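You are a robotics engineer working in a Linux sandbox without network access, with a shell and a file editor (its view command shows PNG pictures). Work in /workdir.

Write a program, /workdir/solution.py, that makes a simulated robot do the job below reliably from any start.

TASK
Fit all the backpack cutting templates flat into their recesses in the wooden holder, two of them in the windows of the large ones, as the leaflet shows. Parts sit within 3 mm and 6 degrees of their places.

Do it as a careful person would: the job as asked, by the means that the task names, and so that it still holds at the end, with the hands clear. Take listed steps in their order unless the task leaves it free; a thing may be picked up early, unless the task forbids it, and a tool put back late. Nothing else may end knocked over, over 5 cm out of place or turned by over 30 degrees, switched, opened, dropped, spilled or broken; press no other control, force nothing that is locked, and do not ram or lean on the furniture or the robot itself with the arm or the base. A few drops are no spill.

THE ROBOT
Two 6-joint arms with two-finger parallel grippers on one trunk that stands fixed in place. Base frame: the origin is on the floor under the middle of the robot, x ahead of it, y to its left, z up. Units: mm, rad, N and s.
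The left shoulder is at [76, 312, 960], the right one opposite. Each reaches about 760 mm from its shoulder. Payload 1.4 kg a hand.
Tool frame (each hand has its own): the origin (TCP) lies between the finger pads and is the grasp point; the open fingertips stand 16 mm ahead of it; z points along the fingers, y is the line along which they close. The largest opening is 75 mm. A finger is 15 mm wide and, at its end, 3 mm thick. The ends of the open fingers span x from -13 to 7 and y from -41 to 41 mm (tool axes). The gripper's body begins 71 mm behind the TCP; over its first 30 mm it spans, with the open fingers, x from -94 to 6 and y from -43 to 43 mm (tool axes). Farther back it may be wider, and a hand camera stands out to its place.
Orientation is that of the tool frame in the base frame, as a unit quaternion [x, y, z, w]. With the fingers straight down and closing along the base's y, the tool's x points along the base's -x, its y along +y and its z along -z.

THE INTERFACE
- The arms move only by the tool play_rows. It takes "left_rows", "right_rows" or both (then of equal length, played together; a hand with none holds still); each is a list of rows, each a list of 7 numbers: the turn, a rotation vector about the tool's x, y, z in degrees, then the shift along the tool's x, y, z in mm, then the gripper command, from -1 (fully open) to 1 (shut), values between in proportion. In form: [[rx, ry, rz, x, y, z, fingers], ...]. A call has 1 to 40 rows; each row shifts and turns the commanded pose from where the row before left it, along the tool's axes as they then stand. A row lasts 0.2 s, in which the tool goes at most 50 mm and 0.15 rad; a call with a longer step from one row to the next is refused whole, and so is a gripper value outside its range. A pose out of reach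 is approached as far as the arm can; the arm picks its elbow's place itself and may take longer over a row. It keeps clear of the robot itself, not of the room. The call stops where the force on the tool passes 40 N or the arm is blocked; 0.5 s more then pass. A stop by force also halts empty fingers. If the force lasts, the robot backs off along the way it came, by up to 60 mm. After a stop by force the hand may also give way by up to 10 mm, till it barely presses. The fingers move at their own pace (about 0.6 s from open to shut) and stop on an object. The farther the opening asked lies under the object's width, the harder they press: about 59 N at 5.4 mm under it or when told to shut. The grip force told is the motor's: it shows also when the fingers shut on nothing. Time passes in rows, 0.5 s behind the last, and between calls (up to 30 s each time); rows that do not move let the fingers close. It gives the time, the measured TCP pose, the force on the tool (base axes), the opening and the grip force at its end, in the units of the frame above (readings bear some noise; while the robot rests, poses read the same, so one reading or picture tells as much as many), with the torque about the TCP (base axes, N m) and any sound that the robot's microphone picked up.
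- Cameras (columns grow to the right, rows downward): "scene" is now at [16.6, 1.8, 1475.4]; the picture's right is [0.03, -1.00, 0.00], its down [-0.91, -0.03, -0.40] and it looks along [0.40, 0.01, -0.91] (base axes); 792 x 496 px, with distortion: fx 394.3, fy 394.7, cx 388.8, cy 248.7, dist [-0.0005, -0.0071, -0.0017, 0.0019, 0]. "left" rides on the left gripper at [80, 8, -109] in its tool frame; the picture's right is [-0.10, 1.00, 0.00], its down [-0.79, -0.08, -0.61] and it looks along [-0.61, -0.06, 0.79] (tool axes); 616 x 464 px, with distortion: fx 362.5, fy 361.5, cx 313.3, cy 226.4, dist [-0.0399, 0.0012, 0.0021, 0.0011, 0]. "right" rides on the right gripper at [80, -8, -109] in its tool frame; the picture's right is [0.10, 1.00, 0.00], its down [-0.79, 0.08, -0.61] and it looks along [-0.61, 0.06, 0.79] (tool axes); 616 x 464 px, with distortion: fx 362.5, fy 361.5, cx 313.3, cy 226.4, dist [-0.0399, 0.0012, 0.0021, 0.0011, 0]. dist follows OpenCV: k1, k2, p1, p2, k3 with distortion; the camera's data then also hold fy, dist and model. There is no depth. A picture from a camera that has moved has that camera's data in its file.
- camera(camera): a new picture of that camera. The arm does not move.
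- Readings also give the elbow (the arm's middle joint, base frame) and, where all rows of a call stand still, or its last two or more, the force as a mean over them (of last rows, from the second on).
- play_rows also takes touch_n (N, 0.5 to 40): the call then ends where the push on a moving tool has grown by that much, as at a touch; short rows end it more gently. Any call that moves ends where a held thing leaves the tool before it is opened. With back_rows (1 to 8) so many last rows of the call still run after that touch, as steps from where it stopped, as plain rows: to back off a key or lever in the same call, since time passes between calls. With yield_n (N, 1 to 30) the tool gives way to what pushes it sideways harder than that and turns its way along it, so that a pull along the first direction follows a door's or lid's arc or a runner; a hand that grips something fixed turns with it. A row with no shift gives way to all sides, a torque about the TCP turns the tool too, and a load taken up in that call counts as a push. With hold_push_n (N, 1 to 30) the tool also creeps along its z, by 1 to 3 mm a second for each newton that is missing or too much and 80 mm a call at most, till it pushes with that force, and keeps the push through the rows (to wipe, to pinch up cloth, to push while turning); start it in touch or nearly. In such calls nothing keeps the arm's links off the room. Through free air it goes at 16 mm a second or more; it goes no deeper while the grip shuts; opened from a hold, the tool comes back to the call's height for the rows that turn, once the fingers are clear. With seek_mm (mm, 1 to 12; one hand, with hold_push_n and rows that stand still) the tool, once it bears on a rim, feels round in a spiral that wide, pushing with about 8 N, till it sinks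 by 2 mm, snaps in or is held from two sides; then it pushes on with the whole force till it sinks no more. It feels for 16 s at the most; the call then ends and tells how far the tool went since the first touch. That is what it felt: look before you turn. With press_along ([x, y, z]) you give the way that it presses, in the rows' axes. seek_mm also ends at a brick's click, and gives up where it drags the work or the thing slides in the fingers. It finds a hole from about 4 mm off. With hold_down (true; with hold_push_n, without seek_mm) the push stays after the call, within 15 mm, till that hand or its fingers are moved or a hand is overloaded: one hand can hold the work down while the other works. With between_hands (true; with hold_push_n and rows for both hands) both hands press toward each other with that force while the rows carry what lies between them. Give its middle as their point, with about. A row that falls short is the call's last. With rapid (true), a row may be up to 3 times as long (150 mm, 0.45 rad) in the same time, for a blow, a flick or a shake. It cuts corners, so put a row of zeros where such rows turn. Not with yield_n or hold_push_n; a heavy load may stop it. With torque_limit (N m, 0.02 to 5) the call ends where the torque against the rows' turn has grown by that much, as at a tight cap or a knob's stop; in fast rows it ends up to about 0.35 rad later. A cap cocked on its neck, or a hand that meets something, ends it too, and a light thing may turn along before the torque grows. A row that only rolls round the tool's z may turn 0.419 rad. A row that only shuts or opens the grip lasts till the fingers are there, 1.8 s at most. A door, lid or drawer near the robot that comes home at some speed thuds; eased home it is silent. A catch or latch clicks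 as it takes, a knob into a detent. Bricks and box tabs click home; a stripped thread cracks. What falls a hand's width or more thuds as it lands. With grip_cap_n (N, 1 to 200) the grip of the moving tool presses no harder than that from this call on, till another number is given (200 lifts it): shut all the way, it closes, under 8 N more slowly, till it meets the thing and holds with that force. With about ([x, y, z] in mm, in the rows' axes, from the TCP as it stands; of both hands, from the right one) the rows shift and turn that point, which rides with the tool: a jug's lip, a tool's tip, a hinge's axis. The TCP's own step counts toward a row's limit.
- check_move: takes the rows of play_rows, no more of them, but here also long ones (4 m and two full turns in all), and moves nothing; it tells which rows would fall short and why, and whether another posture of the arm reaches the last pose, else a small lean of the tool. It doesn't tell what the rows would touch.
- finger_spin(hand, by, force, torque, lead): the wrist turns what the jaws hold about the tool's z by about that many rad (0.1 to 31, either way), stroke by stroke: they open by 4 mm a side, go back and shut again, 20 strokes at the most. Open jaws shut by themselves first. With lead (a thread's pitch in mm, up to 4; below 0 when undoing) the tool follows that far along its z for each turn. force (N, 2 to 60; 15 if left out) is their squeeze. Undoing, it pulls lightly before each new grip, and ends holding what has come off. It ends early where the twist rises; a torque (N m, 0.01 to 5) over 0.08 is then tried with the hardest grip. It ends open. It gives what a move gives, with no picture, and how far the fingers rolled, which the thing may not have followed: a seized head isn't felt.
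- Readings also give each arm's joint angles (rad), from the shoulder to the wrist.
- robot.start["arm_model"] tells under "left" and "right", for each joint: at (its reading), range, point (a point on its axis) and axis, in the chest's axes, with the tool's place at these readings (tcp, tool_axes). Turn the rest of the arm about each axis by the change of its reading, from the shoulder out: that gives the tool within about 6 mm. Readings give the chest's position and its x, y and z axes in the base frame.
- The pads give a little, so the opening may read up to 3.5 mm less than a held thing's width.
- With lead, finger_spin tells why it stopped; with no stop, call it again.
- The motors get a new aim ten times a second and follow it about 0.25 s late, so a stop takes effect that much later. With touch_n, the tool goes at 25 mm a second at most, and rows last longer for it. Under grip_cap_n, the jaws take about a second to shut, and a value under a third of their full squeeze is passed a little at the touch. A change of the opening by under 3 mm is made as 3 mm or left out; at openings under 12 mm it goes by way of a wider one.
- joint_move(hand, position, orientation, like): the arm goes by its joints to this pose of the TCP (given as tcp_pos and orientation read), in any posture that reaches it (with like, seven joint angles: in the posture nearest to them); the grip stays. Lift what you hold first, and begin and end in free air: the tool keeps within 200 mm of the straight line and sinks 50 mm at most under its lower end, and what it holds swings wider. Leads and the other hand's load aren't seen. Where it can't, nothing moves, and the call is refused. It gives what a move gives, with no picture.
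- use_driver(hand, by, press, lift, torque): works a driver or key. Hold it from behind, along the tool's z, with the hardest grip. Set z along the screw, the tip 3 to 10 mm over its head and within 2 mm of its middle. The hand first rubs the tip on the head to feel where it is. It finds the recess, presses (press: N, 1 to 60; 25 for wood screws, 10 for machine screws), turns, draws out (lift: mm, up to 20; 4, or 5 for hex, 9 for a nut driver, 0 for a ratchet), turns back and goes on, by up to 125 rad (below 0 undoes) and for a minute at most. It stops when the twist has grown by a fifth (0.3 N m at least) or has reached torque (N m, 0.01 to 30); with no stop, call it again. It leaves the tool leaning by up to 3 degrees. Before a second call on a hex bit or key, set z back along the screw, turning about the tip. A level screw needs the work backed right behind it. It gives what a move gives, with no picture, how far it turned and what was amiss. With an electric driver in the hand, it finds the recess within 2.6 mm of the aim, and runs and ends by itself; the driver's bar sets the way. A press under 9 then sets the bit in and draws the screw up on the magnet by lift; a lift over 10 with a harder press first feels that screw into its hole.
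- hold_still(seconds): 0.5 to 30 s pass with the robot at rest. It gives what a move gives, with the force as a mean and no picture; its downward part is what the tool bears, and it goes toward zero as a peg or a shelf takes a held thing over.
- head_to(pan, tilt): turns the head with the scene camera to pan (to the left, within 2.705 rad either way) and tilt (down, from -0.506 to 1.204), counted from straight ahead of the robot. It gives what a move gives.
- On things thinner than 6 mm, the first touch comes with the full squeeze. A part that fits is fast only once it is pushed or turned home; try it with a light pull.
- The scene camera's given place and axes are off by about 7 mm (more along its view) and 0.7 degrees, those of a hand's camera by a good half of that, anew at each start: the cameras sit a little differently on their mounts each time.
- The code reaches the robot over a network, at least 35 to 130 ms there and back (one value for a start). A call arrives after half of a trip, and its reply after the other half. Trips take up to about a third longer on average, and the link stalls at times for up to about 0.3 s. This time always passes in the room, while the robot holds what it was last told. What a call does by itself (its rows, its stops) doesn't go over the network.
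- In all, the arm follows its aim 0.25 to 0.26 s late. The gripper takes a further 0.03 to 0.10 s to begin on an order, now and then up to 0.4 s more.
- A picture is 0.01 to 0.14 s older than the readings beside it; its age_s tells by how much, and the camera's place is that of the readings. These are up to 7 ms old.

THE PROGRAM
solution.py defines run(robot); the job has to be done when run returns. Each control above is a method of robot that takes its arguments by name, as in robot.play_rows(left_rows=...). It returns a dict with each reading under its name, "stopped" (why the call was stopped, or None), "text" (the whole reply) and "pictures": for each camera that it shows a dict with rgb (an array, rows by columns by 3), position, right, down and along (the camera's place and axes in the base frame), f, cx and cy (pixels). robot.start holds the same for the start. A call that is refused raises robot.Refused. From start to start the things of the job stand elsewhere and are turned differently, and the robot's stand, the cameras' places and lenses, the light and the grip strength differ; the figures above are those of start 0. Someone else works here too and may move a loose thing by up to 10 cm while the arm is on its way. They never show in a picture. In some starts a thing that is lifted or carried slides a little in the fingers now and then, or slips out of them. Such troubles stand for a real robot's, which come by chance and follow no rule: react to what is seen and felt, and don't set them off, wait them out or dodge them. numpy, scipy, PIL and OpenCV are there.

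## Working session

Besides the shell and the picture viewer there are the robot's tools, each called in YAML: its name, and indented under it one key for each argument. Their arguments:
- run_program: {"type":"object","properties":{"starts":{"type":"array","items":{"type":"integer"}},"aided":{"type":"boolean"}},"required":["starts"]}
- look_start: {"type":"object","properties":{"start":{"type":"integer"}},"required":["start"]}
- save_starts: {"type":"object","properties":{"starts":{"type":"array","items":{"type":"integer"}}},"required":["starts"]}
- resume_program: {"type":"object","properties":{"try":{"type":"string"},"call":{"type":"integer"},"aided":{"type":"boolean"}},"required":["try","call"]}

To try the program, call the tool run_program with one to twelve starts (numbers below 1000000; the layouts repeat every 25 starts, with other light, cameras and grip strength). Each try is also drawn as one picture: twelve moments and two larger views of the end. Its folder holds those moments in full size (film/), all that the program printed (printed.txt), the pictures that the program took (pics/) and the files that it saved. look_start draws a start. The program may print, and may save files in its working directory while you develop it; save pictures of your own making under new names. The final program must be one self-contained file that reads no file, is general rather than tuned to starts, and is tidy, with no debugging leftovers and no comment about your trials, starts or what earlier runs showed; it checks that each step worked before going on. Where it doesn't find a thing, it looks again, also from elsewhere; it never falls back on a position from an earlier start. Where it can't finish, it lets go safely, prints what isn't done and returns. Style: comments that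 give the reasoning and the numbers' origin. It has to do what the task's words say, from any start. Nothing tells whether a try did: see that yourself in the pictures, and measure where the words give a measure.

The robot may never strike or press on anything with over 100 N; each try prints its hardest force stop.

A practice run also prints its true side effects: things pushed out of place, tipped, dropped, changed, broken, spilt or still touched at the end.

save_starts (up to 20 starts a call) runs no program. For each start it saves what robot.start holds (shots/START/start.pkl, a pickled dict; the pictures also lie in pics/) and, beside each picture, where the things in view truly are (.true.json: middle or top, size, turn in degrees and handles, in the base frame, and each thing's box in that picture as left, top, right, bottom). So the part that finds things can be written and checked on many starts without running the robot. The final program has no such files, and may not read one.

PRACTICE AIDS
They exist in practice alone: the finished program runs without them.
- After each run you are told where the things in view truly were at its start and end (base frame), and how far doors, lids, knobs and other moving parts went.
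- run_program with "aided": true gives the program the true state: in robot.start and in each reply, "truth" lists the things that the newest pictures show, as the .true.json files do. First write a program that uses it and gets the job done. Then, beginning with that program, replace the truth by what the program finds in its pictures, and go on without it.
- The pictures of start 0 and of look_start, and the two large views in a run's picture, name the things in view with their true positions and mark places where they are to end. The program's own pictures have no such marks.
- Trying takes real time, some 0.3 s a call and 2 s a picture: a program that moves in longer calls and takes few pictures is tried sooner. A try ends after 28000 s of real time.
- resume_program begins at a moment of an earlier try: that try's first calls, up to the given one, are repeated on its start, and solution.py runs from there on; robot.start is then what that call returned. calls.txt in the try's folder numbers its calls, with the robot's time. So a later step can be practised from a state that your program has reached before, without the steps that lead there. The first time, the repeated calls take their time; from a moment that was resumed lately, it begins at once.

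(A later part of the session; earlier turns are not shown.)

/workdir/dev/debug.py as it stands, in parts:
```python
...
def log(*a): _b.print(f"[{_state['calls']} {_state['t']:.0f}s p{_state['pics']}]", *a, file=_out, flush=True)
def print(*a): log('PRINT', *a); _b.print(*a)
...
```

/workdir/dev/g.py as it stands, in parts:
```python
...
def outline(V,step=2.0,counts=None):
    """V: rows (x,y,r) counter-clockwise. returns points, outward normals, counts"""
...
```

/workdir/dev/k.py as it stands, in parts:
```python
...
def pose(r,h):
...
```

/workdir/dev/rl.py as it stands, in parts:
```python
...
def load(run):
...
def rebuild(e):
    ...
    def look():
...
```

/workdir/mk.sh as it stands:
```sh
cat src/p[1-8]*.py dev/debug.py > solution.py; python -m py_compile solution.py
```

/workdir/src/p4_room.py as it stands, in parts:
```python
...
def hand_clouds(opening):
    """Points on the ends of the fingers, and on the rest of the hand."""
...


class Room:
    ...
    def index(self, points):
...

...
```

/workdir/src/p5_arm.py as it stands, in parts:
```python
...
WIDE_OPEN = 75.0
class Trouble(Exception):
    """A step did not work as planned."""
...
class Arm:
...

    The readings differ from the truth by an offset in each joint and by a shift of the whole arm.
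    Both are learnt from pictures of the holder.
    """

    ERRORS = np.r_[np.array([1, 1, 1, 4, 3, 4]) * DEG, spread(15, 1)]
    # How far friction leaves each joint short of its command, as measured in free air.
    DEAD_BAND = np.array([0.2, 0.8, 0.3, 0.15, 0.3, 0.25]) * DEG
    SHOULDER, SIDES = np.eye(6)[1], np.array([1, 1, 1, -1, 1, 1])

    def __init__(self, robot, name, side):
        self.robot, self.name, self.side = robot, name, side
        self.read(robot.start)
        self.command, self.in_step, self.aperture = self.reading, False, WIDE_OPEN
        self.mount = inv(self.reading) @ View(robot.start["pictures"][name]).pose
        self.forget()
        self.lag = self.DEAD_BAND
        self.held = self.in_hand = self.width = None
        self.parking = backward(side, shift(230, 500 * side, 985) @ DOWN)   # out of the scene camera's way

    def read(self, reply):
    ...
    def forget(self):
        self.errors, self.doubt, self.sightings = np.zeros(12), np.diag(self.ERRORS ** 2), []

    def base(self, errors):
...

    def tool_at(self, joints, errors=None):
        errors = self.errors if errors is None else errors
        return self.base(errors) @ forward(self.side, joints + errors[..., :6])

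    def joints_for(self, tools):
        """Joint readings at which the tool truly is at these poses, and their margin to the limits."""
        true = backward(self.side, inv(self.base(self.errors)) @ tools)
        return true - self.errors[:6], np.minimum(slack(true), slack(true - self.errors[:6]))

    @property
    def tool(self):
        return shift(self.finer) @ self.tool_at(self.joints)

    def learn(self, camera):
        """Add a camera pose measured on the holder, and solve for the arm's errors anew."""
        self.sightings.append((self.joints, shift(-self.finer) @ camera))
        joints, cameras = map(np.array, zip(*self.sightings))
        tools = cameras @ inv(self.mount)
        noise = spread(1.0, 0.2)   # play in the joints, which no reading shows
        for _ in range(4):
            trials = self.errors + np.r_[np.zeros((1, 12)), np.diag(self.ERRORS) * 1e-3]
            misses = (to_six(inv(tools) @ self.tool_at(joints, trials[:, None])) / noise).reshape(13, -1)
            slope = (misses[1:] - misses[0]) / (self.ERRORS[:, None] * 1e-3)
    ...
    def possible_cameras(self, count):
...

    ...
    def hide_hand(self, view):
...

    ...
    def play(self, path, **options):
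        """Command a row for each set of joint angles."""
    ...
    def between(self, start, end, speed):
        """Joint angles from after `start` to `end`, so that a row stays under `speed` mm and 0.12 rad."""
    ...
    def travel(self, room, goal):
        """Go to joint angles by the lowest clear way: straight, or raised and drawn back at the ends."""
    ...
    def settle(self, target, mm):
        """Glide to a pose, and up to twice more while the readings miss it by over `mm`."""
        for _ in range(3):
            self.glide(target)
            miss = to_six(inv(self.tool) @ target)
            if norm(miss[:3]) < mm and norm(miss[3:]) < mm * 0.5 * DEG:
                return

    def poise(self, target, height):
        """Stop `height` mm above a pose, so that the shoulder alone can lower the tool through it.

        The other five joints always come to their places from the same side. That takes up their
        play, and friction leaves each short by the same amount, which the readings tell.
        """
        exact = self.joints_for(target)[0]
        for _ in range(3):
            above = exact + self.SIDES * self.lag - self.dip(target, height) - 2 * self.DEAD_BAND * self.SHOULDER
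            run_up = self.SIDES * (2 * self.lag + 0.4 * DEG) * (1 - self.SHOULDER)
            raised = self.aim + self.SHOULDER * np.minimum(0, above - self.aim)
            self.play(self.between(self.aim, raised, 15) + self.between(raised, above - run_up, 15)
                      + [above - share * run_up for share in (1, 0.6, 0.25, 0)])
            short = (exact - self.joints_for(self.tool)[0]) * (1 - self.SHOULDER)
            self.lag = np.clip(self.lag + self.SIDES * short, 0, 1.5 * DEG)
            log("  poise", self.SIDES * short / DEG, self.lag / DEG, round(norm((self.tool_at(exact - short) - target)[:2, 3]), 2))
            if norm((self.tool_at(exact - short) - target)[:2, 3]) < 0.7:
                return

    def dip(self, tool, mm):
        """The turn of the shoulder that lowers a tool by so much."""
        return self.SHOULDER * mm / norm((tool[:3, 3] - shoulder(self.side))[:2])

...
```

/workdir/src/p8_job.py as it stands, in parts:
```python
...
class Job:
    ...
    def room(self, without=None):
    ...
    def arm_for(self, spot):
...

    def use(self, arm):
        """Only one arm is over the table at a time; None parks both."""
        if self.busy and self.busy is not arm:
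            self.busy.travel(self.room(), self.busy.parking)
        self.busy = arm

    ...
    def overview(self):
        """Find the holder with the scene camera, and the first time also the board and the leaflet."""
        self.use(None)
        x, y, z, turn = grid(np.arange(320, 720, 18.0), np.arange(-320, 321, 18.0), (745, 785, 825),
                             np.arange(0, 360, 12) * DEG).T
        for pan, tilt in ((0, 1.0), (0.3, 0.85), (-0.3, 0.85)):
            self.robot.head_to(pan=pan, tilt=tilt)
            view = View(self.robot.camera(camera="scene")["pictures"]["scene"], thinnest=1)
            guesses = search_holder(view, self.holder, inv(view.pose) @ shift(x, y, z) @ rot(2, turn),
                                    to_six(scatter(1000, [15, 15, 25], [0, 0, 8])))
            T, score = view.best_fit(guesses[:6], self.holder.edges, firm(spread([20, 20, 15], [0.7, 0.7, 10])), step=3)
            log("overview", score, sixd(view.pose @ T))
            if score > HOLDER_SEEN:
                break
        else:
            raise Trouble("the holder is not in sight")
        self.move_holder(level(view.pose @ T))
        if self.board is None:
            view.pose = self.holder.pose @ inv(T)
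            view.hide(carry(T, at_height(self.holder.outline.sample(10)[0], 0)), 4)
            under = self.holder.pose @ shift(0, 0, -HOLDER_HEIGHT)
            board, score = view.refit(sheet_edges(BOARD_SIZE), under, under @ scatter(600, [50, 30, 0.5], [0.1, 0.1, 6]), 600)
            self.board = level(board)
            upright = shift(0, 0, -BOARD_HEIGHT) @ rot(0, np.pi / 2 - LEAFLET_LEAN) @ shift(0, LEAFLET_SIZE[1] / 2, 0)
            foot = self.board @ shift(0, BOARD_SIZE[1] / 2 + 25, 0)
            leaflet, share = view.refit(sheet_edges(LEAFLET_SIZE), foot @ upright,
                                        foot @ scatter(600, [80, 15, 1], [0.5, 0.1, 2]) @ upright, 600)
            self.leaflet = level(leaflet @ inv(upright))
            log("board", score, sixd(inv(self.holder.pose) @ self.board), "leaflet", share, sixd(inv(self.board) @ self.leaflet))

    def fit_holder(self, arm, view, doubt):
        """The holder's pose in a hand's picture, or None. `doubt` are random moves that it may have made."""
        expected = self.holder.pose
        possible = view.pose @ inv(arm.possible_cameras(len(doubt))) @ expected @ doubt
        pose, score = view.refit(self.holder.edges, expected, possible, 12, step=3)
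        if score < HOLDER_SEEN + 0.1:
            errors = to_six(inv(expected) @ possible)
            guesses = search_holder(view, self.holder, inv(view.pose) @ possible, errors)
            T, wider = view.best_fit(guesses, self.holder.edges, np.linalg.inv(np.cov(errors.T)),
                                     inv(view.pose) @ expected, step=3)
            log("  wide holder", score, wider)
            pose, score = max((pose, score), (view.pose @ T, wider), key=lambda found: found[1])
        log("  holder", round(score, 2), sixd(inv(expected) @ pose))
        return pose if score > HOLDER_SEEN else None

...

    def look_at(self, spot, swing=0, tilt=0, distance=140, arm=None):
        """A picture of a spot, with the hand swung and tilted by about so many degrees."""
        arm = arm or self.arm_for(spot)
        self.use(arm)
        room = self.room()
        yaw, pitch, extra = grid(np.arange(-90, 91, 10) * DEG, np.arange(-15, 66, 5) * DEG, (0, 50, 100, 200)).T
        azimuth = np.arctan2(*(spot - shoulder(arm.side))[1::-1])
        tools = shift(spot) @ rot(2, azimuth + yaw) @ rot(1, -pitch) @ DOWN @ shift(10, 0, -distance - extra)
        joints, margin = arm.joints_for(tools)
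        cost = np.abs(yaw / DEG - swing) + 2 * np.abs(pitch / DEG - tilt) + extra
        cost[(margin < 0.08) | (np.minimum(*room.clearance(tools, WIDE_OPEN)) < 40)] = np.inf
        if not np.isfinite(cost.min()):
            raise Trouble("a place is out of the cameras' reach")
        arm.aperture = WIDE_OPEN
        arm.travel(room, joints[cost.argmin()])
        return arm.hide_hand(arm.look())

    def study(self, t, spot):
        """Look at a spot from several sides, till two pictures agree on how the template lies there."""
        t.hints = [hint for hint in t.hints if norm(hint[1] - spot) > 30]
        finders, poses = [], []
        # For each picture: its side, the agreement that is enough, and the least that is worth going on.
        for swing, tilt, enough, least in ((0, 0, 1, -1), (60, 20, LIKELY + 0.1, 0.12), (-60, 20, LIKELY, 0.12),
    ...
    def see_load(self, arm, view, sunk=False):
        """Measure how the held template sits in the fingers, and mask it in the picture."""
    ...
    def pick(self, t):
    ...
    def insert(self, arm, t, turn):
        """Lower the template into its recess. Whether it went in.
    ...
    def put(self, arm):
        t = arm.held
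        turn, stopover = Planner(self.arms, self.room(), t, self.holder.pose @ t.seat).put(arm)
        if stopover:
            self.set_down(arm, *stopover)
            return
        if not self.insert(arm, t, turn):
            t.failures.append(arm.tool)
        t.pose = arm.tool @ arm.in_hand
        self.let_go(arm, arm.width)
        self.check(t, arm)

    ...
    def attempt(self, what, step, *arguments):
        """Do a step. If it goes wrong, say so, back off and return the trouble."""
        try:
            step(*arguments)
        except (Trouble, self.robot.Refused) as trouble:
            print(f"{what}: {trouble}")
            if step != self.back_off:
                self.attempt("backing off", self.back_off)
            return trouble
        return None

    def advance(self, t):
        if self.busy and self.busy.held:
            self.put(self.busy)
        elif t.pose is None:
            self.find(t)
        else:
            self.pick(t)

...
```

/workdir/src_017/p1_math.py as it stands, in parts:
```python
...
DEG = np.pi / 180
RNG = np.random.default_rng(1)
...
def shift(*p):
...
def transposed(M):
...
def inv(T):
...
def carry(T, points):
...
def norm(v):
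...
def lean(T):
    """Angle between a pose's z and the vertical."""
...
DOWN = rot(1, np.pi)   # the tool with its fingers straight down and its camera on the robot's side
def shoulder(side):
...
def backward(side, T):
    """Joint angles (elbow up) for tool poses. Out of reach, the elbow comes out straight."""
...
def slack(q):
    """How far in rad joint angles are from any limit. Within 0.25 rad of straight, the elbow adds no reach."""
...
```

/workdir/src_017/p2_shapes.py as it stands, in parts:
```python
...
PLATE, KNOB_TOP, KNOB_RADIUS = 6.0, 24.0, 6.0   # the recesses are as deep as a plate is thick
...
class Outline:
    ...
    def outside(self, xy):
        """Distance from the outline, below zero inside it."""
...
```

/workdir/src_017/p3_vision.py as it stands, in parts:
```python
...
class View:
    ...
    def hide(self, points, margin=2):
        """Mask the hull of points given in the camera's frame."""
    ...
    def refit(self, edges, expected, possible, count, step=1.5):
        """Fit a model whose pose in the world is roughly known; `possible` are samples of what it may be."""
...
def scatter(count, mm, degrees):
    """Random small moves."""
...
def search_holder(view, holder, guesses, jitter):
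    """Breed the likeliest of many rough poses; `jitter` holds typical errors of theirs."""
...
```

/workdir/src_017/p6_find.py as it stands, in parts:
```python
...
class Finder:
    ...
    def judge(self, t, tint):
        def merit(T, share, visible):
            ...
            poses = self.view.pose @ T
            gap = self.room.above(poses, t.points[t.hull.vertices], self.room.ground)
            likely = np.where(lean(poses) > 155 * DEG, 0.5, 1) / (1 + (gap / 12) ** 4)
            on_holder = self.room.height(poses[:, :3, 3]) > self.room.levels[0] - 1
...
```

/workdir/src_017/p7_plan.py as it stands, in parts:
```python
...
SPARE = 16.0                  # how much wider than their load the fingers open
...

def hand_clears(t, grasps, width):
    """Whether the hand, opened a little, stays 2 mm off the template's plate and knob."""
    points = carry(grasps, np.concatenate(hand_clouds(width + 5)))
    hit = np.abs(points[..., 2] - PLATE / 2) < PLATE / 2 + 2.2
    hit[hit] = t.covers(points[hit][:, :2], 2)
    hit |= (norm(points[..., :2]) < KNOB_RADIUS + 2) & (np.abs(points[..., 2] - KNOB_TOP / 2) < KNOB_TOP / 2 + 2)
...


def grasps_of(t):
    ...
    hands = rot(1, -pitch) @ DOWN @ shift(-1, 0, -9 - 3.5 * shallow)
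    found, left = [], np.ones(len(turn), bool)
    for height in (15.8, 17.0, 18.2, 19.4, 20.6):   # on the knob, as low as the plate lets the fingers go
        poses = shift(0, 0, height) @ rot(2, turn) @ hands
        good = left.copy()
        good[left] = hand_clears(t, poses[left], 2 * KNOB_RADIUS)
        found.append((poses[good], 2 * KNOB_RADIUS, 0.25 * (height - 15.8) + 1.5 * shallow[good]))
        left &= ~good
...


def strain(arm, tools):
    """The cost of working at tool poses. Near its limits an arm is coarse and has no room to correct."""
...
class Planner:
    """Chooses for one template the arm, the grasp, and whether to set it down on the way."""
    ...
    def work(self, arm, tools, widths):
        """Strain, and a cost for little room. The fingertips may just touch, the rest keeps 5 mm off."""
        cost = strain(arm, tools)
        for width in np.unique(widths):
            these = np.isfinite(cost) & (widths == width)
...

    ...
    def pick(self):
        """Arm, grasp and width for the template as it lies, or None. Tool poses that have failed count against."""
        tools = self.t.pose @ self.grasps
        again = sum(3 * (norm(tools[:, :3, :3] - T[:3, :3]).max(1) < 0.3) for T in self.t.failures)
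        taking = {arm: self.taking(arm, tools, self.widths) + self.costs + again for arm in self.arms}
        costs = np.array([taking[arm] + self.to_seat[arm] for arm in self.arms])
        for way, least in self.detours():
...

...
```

```bash
cd /workdir && export OMP_NUM_THREADS=1 OPENBLAS_NUM_THREADS=1 && grep -E " p(9[5-9]|100)\]" runs/018_start65/out.txt | grep -vE "poise|MOVED" | cut -c1-220; grep -h "wide holder" runs/01[78]*/out.txt | awk '{print $3,$6,$7}' | tr -d ']p' | awk '$1>10{printf "%s %.2f %.2f\n",$1,$2,$3}' | head -60 | column -c 200; cat > dev/m4.py <<'E'
exec(open('/workdir/dev/rl.py').read())
import re
cases=[]
for f in sorted(glob.glob('/workdir/runs/01[78]*/out.txt')):
    for l in open(f):
        m=re.match(r'\[\d+ \d+s p(\d+)\]   wide holder ([\d.]+) ([\d.]+)',l)
        if m and int(m[1])>14: cases.append((f.split('/')[-2],int(m[1]),float(m[2]),float(m[3])))
print(len(cases))
last=None
for run,p,s0,s1 in cases[::max(1,len(cases)//40)]+[('018_start65',98,0,0)]:
    if run!=last: L=load(run);last=run
    e=L[p];j,a=rebuild(e);v=a.hide_hand(a.look())
    if a.held: j.see_load(a,v,True)
    for t in j.templates:
        if t.seated: v.hide(carry(inv(v.pose)@t.pose,t.knob_points))
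    ex=j.holder.pose;doubt=scatter(4000,[3,3,1],[.1,.1,.7]);possible=v.pose@inv(a.possible_cameras(4000))@ex@doubt
    o=f'{run} {p} logged {s0:.2f} {s1:.2f} |'
    for n in (12,12,100,100,300):
        t0=time.time();pose,score=v.refit(j.holder.edges,ex,RNG.permutation(possible),n,step=3);o+=f' {n}:{score:.2f} ({norm((pose-ex)[:2,3]):.1f}mm {time.time()-t0:.2f}s)'
    print(o)
E
python dev/m4.py
```

```text
[353 767s p95]   held [0.66, 0.66] [ 0.47 -0.18  1.22 -0.53 -1.03 -0.16] 11.2
[353 767s p95]   holder 0.77 [ 4.3  -0.3   1.19  0.14 -0.16 -0.19]
[353 767s p95]   over [-2.8  -0.47 33.43 -0.57 -1.04  0.09]
[356 773s p95]   read [-0.38  0.43  4.66  0.06 -0.19  0.04]
[357 773s p96]   held [0.78, 0.79] [-0.1   0.05  0.11  0.18  0.36  0.35] 11.2
[357 773s p96]   holder 0.72 [ 4.18 -0.86  0.51  0.17 -0.08 -0.1 ]
[357 773s p96]   down [-0.21  0.26  2.12  0.27  0.44  0.23] 2.5
[361 782s p96]   read [ 1.29  0.36 -0.1   0.02 -0.24 -0.04]
[362 782s p97]   held [0.73, 0.74] [ 0.05  0.06 -0.25  0.05 -0.29  0.1 ] 11.2
[362 782s p97]   holder 0.72 [ 4.48 -0.72  0.52  0.23 -0.1  -0.1 ]
[362 782s p97]   down [ 0.81 -0.98  6.03  0.1  -0.06  0.03] 6.1
[366 790s p97]   read [ 1.71  1.12  0.44  0.42 -0.19 -0.01]
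[367 790s p98]   held [0.76, 0.77] [ 0.22 -0.08  0.01 -0.02 -0.58  0.32] 11.2
[367 790s p98]   holder 0.72 [ 4.37 -0.9   0.64  0.31 -0.17 -0.08]
[367 790s p98]   down [ 1.19 -1.05  5.68  0.36 -0.5   0.22] 6.1
[371 798s p98]   read [ 0.51  1.07  5.03 -0.15 -0.22 -0.21]
[372 798s p99]   held [0.79, 0.79] [-0.12  0.02 -0.47 -0.04  0.16  0.  ] 11.2
[372 798s p99]   wide holder 0.3965825042074133 0.24598439928155336
[372 798s p99]   holder 0.4 [-0.   -1.06  1.12  0.01 -0.2  -0.23]
[375 808s p100] overview 0.8729105137324258 [491.02 -85.57 781.65   0.97  -0.14 -90.85]
[375 808s p100] PRINT bag floor: the holder was sought anew, 3 mm from its place
[375 808s p100] pick bag floor left 1.7 pitch -7 12.0 1
15
017_start27 36 logged 0.49 0.49 | 12:0.49 (2.6mm 0.08s) 12:0.49 (2.6mm 0.07s) 100:0.49 (2.6mm 0.32s) 100:0.49 (2.6mm 0.31s) 300:0.49 (2.6mm 0.68s)
017_start29 102 logged 0.37 0.72 | 12:0.37 (6.0mm 0.08s) 12:0.42 (11.3mm 0.08s) 100:0.42 (5.8mm 0.29s) 100:0.40 (6.7mm 0.30s) 300:0.46 (10.5mm 0.66s)
017_start30 41 logged 0.49 0.77 | 12:0.77 (3.4mm 0.07s) 12:0.77 (3.4mm 0.06s) 100:0.77 (3.4mm 0.27s) 100:0.77 (3.4mm 0.26s) 300:0.77 (3.4mm 0.58s)
018_start50 62 logged 0.26 0.56 | 12:0.56 (4.4mm 0.07s) 12:0.56 (4.4mm 0.07s) 100:0.56 (4.4mm 0.23s) 100:0.56 (4.4mm 0.22s) 300:0.56 (4.4mm 0.54s)
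018_start50 63 logged 0.55 0.55 | 12:0.55 (4.4mm 0.06s) 12:0.55 (4.4mm 0.06s) 100:0.55 (4.4mm 0.25s) 100:0.55 (4.4mm 0.25s) 300:0.55 (4.4mm 0.58s)
018_start54 56 logged 0.39 0.81 | 12:0.81 (6.9mm 0.06s) 12:0.81 (6.9mm 0.07s) 100:0.81 (6.9mm 0.36s) 100:0.81 (6.9mm 0.24s) 300:0.81 (6.9mm 0.48s)
018_start57 84 logged 0.46 0.69 | 12:0.69 (4.6mm 0.06s) 12:0.69 (4.6mm 0.06s) 100:0.69 (4.6mm 0.21s) 100:0.69 (4.6mm 0.26s) 300:0.69 (4.6mm 0.63s)
018_start64 86 logged 0.45 0.65 | 12:0.65 (4.1mm 0.08s) 12:0.65 (4.1mm 0.06s) 100:0.66 (4.0mm 0.21s) 100:0.65 (4.1mm 0.38s) 300:0.65 (4.1mm 0.58s)
018_start64 106 logged 0.41 0.73 | 12:0.73 (3.0mm 0.11s) 12:0.73 (3.0mm 0.11s) 100:0.73 (3.0mm 0.43s) 100:0.73 (3.0mm 0.22s) 300:0.73 (3.0mm 0.48s)
018_start65 99 logged 0.40 0.25 | 12:0.71 (4.5mm 0.14s) 12:0.40 (1.1mm 0.10s) 100:0.71 (4.5mm 0.24s) 100:0.71 (4.5mm 0.22s) 300:0.71 (4.5mm 0.60s)
018_start66 35 logged 0.27 0.73 | 12:0.27 (4.2mm 0.07s) 12:0.27 (4.1mm 0.06s) 100:0.73 (9.2mm 0.24s) 100:0.73 (9.2mm 0.24s) 300:0.73 (9.2mm 0.53s)
018_start66 40 logged 0.38 0.78 | 12:0.78 (4.0mm 0.06s) 12:0.78 (4.0mm 0.06s) 100:0.78 (4.0mm 0.22s) 100:0.78 (4.0mm 0.23s) 300:0.78 (4.0mm 0.49s)
018_start66 56 logged 0.20 0.77 | 12:0.20 (5.1mm 0.07s) 12:0.20 (5.0mm 0.09s) 100:0.37 (6.8mm 0.32s) 100:0.77 (12.6mm 0.49s) 300:0.77 (12.6mm 0.93s)
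018_start66 79 logged 0.30 0.66 | 12:0.67 (3.5mm 0.08s) 12:0.67 (3.5mm 0.08s) 100:0.66 (3.5mm 0.36s) 100:0.66 (3.5mm 0.29s) 300:0.66 (3.5mm 0.63s)
018_start66 103 logged 0.36 0.81 | 12:0.36 (4.9mm 0.08s) 12:0.19 (6.5mm 0.07s) 100:0.36 (6.6mm 0.30s) 100:0.81 (11.1mm 0.33s) 300:0.81 (11.1mm 0.65s)
018_start65 98 logged 0.00 0.00 | 12:0.72 (4.5mm 0.06s) 12:0.72 (4.5mm 0.05s) 100:0.72 (4.5mm 0.21s) 100:0.72 (4.5mm 0.21s) 300:0.72 (4.5mm 0.54s)bash: column: command not found
```

```bash
cd /workdir && cp -r src src_018 && python - <<'E'
import re
def sub(f,a,b):
    s=open(f).read(); assert s.count(a)==1,(f,a,s.count(a)); open(f,'w').write(s.replace(a,b))
f='src/p5_arm.py'
sub(f,"        self.lag = self.DEAD_BAND\n","")
sub(f,"""        self.errors, self.doubt, self.sightings = np.zeros(12), np.diag(self.ERRORS ** 2), []
""","""        self.errors, self.doubt, self.sightings = np.zeros(12), np.diag(self.ERRORS ** 2), []
""")
sub(f,'''        """Joint readings at which the tool truly is at these poses, and their margin to the limits."""
        true = backward(self.side, inv(self.base(self.errors)) @ tools)
        return true - self.errors[:6], np.minimum(slack(true), slack(true - self.errors[:6]))
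''','''        """Joint readings at which the tool truly is at these poses, and the margin to the joints' limits.

        The limits hold for the readings and also for the real joints, which follow from the tool's
        true pose in the base frame. The world is laid out by the scene camera and lies about 1 cm off
        that frame; the readings tell by how much, since they are true to 2 mm ahead of the shoulder.
        """
        joints = backward(self.side, inv(self.base(self.errors)) @ tools) - self.errors[:6]
        ahead = shift(shoulder(self.side) + [390, 0, 0]) @ DOWN
        to_base = shift((ahead - self.tool_at(backward(self.side, ahead)))[:3, 3])
        return joints, np.minimum(slack(joints), slack(backward(self.side, to_base @ tools)))
''')
s=open(f).read()
a=s.index('        The other five joints always come'); b=s.index('    def dip(')
s=s[:a]+'''        The other five joints always come to their places from the same side. That takes up their
        play, and friction leaves each short by a known amount.
        """
        lead = self.DEAD_BAND * self.SIDES
        above = self.joints_for(target)[0] + lead - self.dip(target, height)
        run_up = (2 * lead + 0.4 * DEG * self.SIDES) * (1 - self.SHOULDER)
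        raised = self.aim + self.SHOULDER * np.minimum(0, above - self.aim)
        self.play(self.between(self.aim, raised, 15) + self.between(raised, above - run_up, 15)
                  + [above - share * run_up for share in (1, 0.6, 0.25, 0)])
        log("  poise", (self.joints - above + lead) / DEG)
        if np.abs(self.joints - above).max() > 3 * DEG:
            raise Trouble(f"the {self.name} arm falls short of its aim")

'''+s[b:]
s=s.replace("SHOULDER, SIDES = np.eye(6)[1], np.array([1, 1, 1, -1, 1, 1])","SHOULDER, SIDES = np.eye(6)[1], np.array([1, -1, 1, -1, 1, 1])")
open(f,'w').write(s)

f='src/p6_find.py'
sub(f,"self.room.above(poses, t.points[t.hull.vertices], self.room.ground)","self.room.above(poses, t.points, self.room.ground)")

f='src/p7_plan.py'
sub(f,'''def hand_clears(t, grasps, width):
    """Whether the hand, opened a little, stays 2 mm off the template's plate and knob."""
    points = carry(grasps, np.concatenate(hand_clouds(width + 5)))
    hit = np.abs(points[..., 2] - PLATE / 2) < PLATE / 2 + 2.2
''','''def hand_clears(t, grasps, width, extra=0.0):
    """Whether the hand, opened a little, stays 2 mm off the knob, and that and `extra` off the plate's faces."""
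    points = carry(grasps, np.concatenate(hand_clouds(width + 5)))
    hit = np.abs(points[..., 2] - PLATE / 2) < PLATE / 2 + 2.2 + extra
''')
sub(f,'''    found, left = [], np.ones(len(turn), bool)
''','''    # A wide plate stops fingertips that come too low. A narrow one would get between them, so they aim higher.
    narrow = t.outline.outside(np.zeros(2)) > -KNOB_RADIUS - SPARE / 2
    extra = 2.3 * narrow * (np.abs(pitch) < 50 * DEG)
    found, left = [], np.ones(len(turn), bool)
''')
sub(f,"hand_clears(t, poses[left], 2 * KNOB_RADIUS)","hand_clears(t, poses[left], 2 * KNOB_RADIUS, extra[left, None])")
sub(f,"0.25 * (height - 15.8) + 1.5","0.25 * (height - 15.8 - extra[good]) + 1.5")
sub(f,'''        """Strain, and a cost for little room. The fingertips may just touch, the rest keeps 5 mm off."""
        cost = strain(arm, tools)
''','''        """Strain, and costs for little room and for what has failed before.

        The fingertips may just touch other things; the rest of the hand keeps 5 mm off.
        """
        cost = strain(arm, tools)
        for failed in self.t.failures:
            cost += 3 * (norm(transposed(tools - failed)) < [0.3, 0.3, 0.3, 30]).all(1)
''')
sub(f,'''        """Arm, grasp and width for the template as it lies, or None. Tool poses that have failed count against."""
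        tools = self.t.pose @ self.grasps
        again = sum(3 * (norm(tools[:, :3, :3] - T[:3, :3]).max(1) < 0.3) for T in self.t.failures)
        taking = {arm: self.taking(arm, tools, self.widths) + self.costs + again for arm in self.arms}
''','''        """Arm, grasp and width for the template as it lies, or None."""
        taking = {arm: self.taking(arm, self.t.pose @ self.grasps, self.widths) + self.costs for arm in self.arms}
''')

f='src/p8_job.py'
sub(f,'''        if self.busy and self.busy is not arm:
            self.busy.travel''','''        if self.loaded:
            raise Trouble("a template is still in the hand")
        if self.busy and self.busy is not arm:
            self.busy.travel''')
sub(f,'''    def use(self, arm):''','''    @property
    def loaded(self):
        """The arm that holds a template, if one does."""
        return next((arm for arm in self.arms if arm.held), None)

    def use(self, arm):''')
sub(f,'''        self.use(None)
        x, y, z, turn''','''        if self.loaded:   # a load gets out of the view too, but stays over the board
            self.hover(self.loaded, self.board[:3, 3] + [0, 330 * self.loaded.side, 0], distance=100)
        else:
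            self.use(None)
        x, y, z, turn''')
sub(f,"expected, possible, 12, step=3)","expected, possible, 100, step=3)")
sub(f,'''            guesses = search_holder(view, self.holder, inv(view.pose) @ possible, errors)
''','''            guesses = inv(view.pose) @ possible
            guesses = np.r_[search_holder(view, self.holder, guesses, errors), guesses[-400:]]
''')
sub(f,'''    def look_at(self, spot, swing=0, tilt=0, distance=140, arm=None):
        """A picture of a spot, with the hand swung and tilted by about so many degrees."""
        arm = arm or self.arm_for(spot)
        self.use(arm)
        room''','''    def hover(self, arm, spot, swing=0, tilt=0, distance=140):
        """Point the fingers at a spot from a distance, swung and tilted by about so many degrees."""
        room''')
sub(f,'''        arm.aperture = WIDE_OPEN
        arm.travel(room, joints[cost.argmin()])
        return''','''        arm.travel(room, joints[cost.argmin()])

    def look_at(self, spot, swing=0, tilt=0, distance=140, arm=None):
        arm = arm or self.arm_for(spot)
        self.use(arm)
        arm.aperture = WIDE_OPEN
        self.hover(arm, spot, swing, tilt, distance)
        return''')
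sub(f,'''        if not self.insert(arm, t, turn):
            t.failures.append(arm.tool)
''','''        t.failures.append(self.holder.pose @ t.seat @ turn @ inv(arm.in_hand))
        if self.insert(arm, t, turn):
            t.failures.pop()
''')
sub(f,'''        except (Trouble, self.robot.Refused) as trouble:
''','''        except Exception as trouble:   # also a refused call, or a fit that breaks down on a poor picture
            log(traceback.format_exc()) if not isinstance(trouble, Trouble) else 0
''')
sub(f,'''        if self.busy and self.busy.held:
            self.put(self.busy)
''','''        if self.loaded:
            self.put(self.loaded)
''')
sub(f,'''        if self.busy and self.busy.held:
            self.attempt("putting back", self.set_down, self.busy, self.busy.held.pose, self.busy.held.pose)
''','''        for _ in range(3):
            if self.loaded:
                taken_from = self.loaded.held.pose
                self.attempt("putting back", self.set_down, self.loaded, taken_from, taken_from)
''')
E
sed -n '/def poise/,/def grip/p' src/p5_arm.py
```

```text
    def poise(self, target, height):
        """Stop `height` mm above a pose, so that the shoulder alone can lower the tool through it.

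        The other five joints always come to their places from the same side. That takes up their
        play, and friction leaves each short by a known amount.
        """
        lead = self.DEAD_BAND * self.SIDES
        above = self.joints_for(target)[0] + lead - self.dip(target, height)
        run_up = (2 * lead + 0.4 * DEG * self.SIDES) * (1 - self.SHOULDER)
        raised = self.aim + self.SHOULDER * np.minimum(0, above - self.aim)
        self.play(self.between(self.aim, raised, 15) + self.between(raised, above - run_up, 15)
                  + [above - share * run_up for share in (1, 0.6, 0.25, 0)])
        log("  poise", (self.joints - above + lead) / DEG)
        if np.abs(self.joints - above).max() > 3 * DEG:
            raise Trouble(f"the {self.name} arm falls short of its aim")

    def dip(self, tool, mm):
        """The turn of the shoulder that lowers a tool by so much."""
        return self.SHOULDER * mm / norm((tool[:3, 3] - shoulder(self.side))[:2])

    def lower(self, target, beyond):
        """From 12 mm above it, go down through a pose as exactly as the arm can, and `beyond` mm farther.

        The shoulder's lag, the largest, then changes only the time of passing. As the shoulder's way
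        is an arc, the way is straight from 4 mm under the pose on.
        """
        self.poise(target, 12)
        through, deep = self.joints_for(np.array([target, shift(0, 0, 4 - beyond) @ target]))[0]
        through = np.where(self.SHOULDER, through + self.DEAD_BAND, self.aim) + self.dip(target, 4)
        deep = through + deep - self.joints_for(target)[0]
        self.play(self.between(self.aim, through, 8) + [through, (through + deep) / 2, deep])
        log("  read", sixd(inv(target) @ self.tool))

    def grip(self, aperture, **options):
```

```bash
cd /workdir && sh mk.sh && export OMP_NUM_THREADS=1 OPENBLAS_NUM_THREADS=1 && cat > dev/m5.py <<'E'
exec(open('/workdir/dev/rl.py').read())
for run in sys.argv[1:]:
    L=load(run)
    el=[e for e in L.values() if e['h']=='left' and e['n']>14][0];er=[e for e in L.values() if e['h']=='right' and e['n']>14][0]
    n0=min(n for n,e in L.items() if e['held'])-1
    j,_=rebuild(L[n0]);j.arms=[rebuild(el)[1],rebuild(er)[1]]
    for a in j.arms:a.held=None
    o=run
    for t in j.templates:
        if t.pose is None: continue
        t0=time.time();P=Planner(j.arms,j.room(t),t,j.holder.pose@t.seat);r=P.pick()
        o+=f'\n  {t.name}: '+('NONE' if r is None else f"{r[0].name} cost {P.debug:.1f} pitch {np.arctan2(-r[1][2,0],-r[1][2,2])/DEG:.0f} h {(r[1]@shift(1,0,9))[2,3]:.1f} lean {lean(t.pose)/DEG:.0f} seat costs {[round(P.to_seat[a].min(),1) for a in j.arms]} {time.time()-t0:.1f}s")
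    print(o)
E
python dev/m5.py 018_start66 018_start54 017_start27
```

```text
018_start66
  front panel: right cost 2.2 pitch 23 h 18.2 lean 0 seat costs [np.float64(2.6), np.float64(1.2)] 0.7s
  back panel: left cost 1.1 pitch 0 h 15.8 lean 1 seat costs [np.float64(0.4), np.float64(1.5)] 0.8s
  lash patch: right cost 3.2 pitch 30 h 20.6 lean 0 seat costs [np.float64(0.8), np.float64(2.4)] 0.7s
  front pocket: right cost 1.0 pitch 0 h 15.8 lean 0 seat costs [np.float64(1.3), np.float64(0.5)] 0.6s
  left gusset: right cost 5.2 pitch 0 h 15.8 lean 0 seat costs [np.float64(0.4), np.float64(4.5)] 2.1s
  right gusset: left cost 4.2 pitch 30 h 18.2 lean 1 seat costs [np.float64(3.1), np.float64(0.4)] 2.1s
  left strap: left cost 1.5 pitch -7 h 19.4 lean 18 seat costs [np.float64(0.4), np.float64(8.1)] 0.5s
  right strap: right cost 0.8 pitch 0 h 18.2 lean 0 seat costs [np.float64(8.8), np.float64(0.4)] 0.6s
  handle: left cost 1.6 pitch -7 h 19.4 lean 0 seat costs [np.float64(1.0), np.float64(0.3)] 0.5s
  side pocket: right cost 2.7 pitch 23 h 18.2 lean 0 seat costs [np.float64(0.2), np.float64(1.4)] 0.5s
  bag floor: left cost 0.8 pitch 0 h 15.8 lean 0 seat costs [np.float64(0.3), np.float64(0.4)] 0.5s
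018_start54
  front panel: right cost 2.3 pitch 23 h 18.2 lean 0 seat costs [np.float64(inf), np.float64(1.2)] 0.6s
  back panel: left cost 6.5 pitch 30 h 18.2 lean 2 seat costs [np.float64(2.5), np.float64(1.0)] 2.5s
  lash patch: right cost 10.7 pitch 90 h 15.8 lean 114 seat costs [np.float64(4.7), np.float64(2.5)] 3.1s
  front pocket: right cost 1.0 pitch 0 h 15.8 lean 0 seat costs [np.float64(8.4), np.float64(0.5)] 0.5s
  left gusset: right cost 7.0 pitch 30 h 18.2 lean 0 seat costs [np.float64(1.6), np.float64(2.7)] 1.9s
  right gusset: left cost 5.8 pitch 60 h 18.2 lean 23 seat costs [np.float64(inf), np.float64(0.5)] 1.3s
  left strap: left cost 2.6 pitch 23 h 20.6 lean 0 seat costs [np.float64(1.5), np.float64(5.2)] 0.4s
  right strap: right cost 4.4 pitch 38 h 20.6 lean 21 seat costs [np.float64(inf), np.float64(0.6)] 1.0s
  handle: left cost 3.7 pitch 0 h 18.2 lean 0 seat costs [np.float64(8.2), np.float64(0.3)] 1.9s
  side pocket: right cost 1.6 pitch 0 h 15.8 lean 38 seat costs [np.float64(0.5), np.float64(0.6)] 0.4s
  bag floor: left cost 3.1 pitch 30 h 18.2 lean 0 seat costs [np.float64(2.0), np.float64(0.3)] 0.9s
017_start27
  front panel: right cost 6.2 pitch 38 h 18.2 lean 0 seat costs [np.float64(3.0), np.float64(4.9)] 2.4s
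  back panel: left cost 2.1 pitch 0 h 15.8 lean 2 seat costs [np.float64(0.6), np.float64(5.3)] 0.9s
  lash patch: right cost 5.6 pitch 0 h 18.2 lean 0 seat costs [np.float64(1.3), np.float64(9.1)] 1.7s
  front pocket: right cost 3.2 pitch 30 h 18.2 lean 1 seat costs [np.float64(1.5), np.float64(2.4)] 0.8s
  left gusset: right cost 5.9 pitch 30 h 18.2 lean 0 seat costs [np.float64(0.6), np.float64(14.8)] 1.7s
  right gusset: left cost 6.9 pitch 30 h 18.2 lean 1 seat costs [np.float64(5.0), np.float64(1.3)] 2.0s
  left strap: left cost 9.9 pitch 98 h 17.7 lean 89 seat costs [np.float64(0.6), np.float64(inf)] 2.7s
  right strap: right cost 2.5 pitch -7 h 19.4 lean 20 seat costs [np.float64(8.7), np.float64(1.3)] 0.5s
  handle: left cost 1.6 pitch -7 h 19.4 lean 0 seat costs [np.float64(1.1), np.float64(0.4)] 0.6s
  side pocket: left cost 4.5 pitch 38 h 18.2 lean 0 seat costs [np.float64(0.3), np.float64(5.1)] 2.5s
  bag floor: left cost 0.9 pitch 0 h 15.8 lean 0 seat costs [np.float64(0.4), np.float64(1.3)] 0.7s
```

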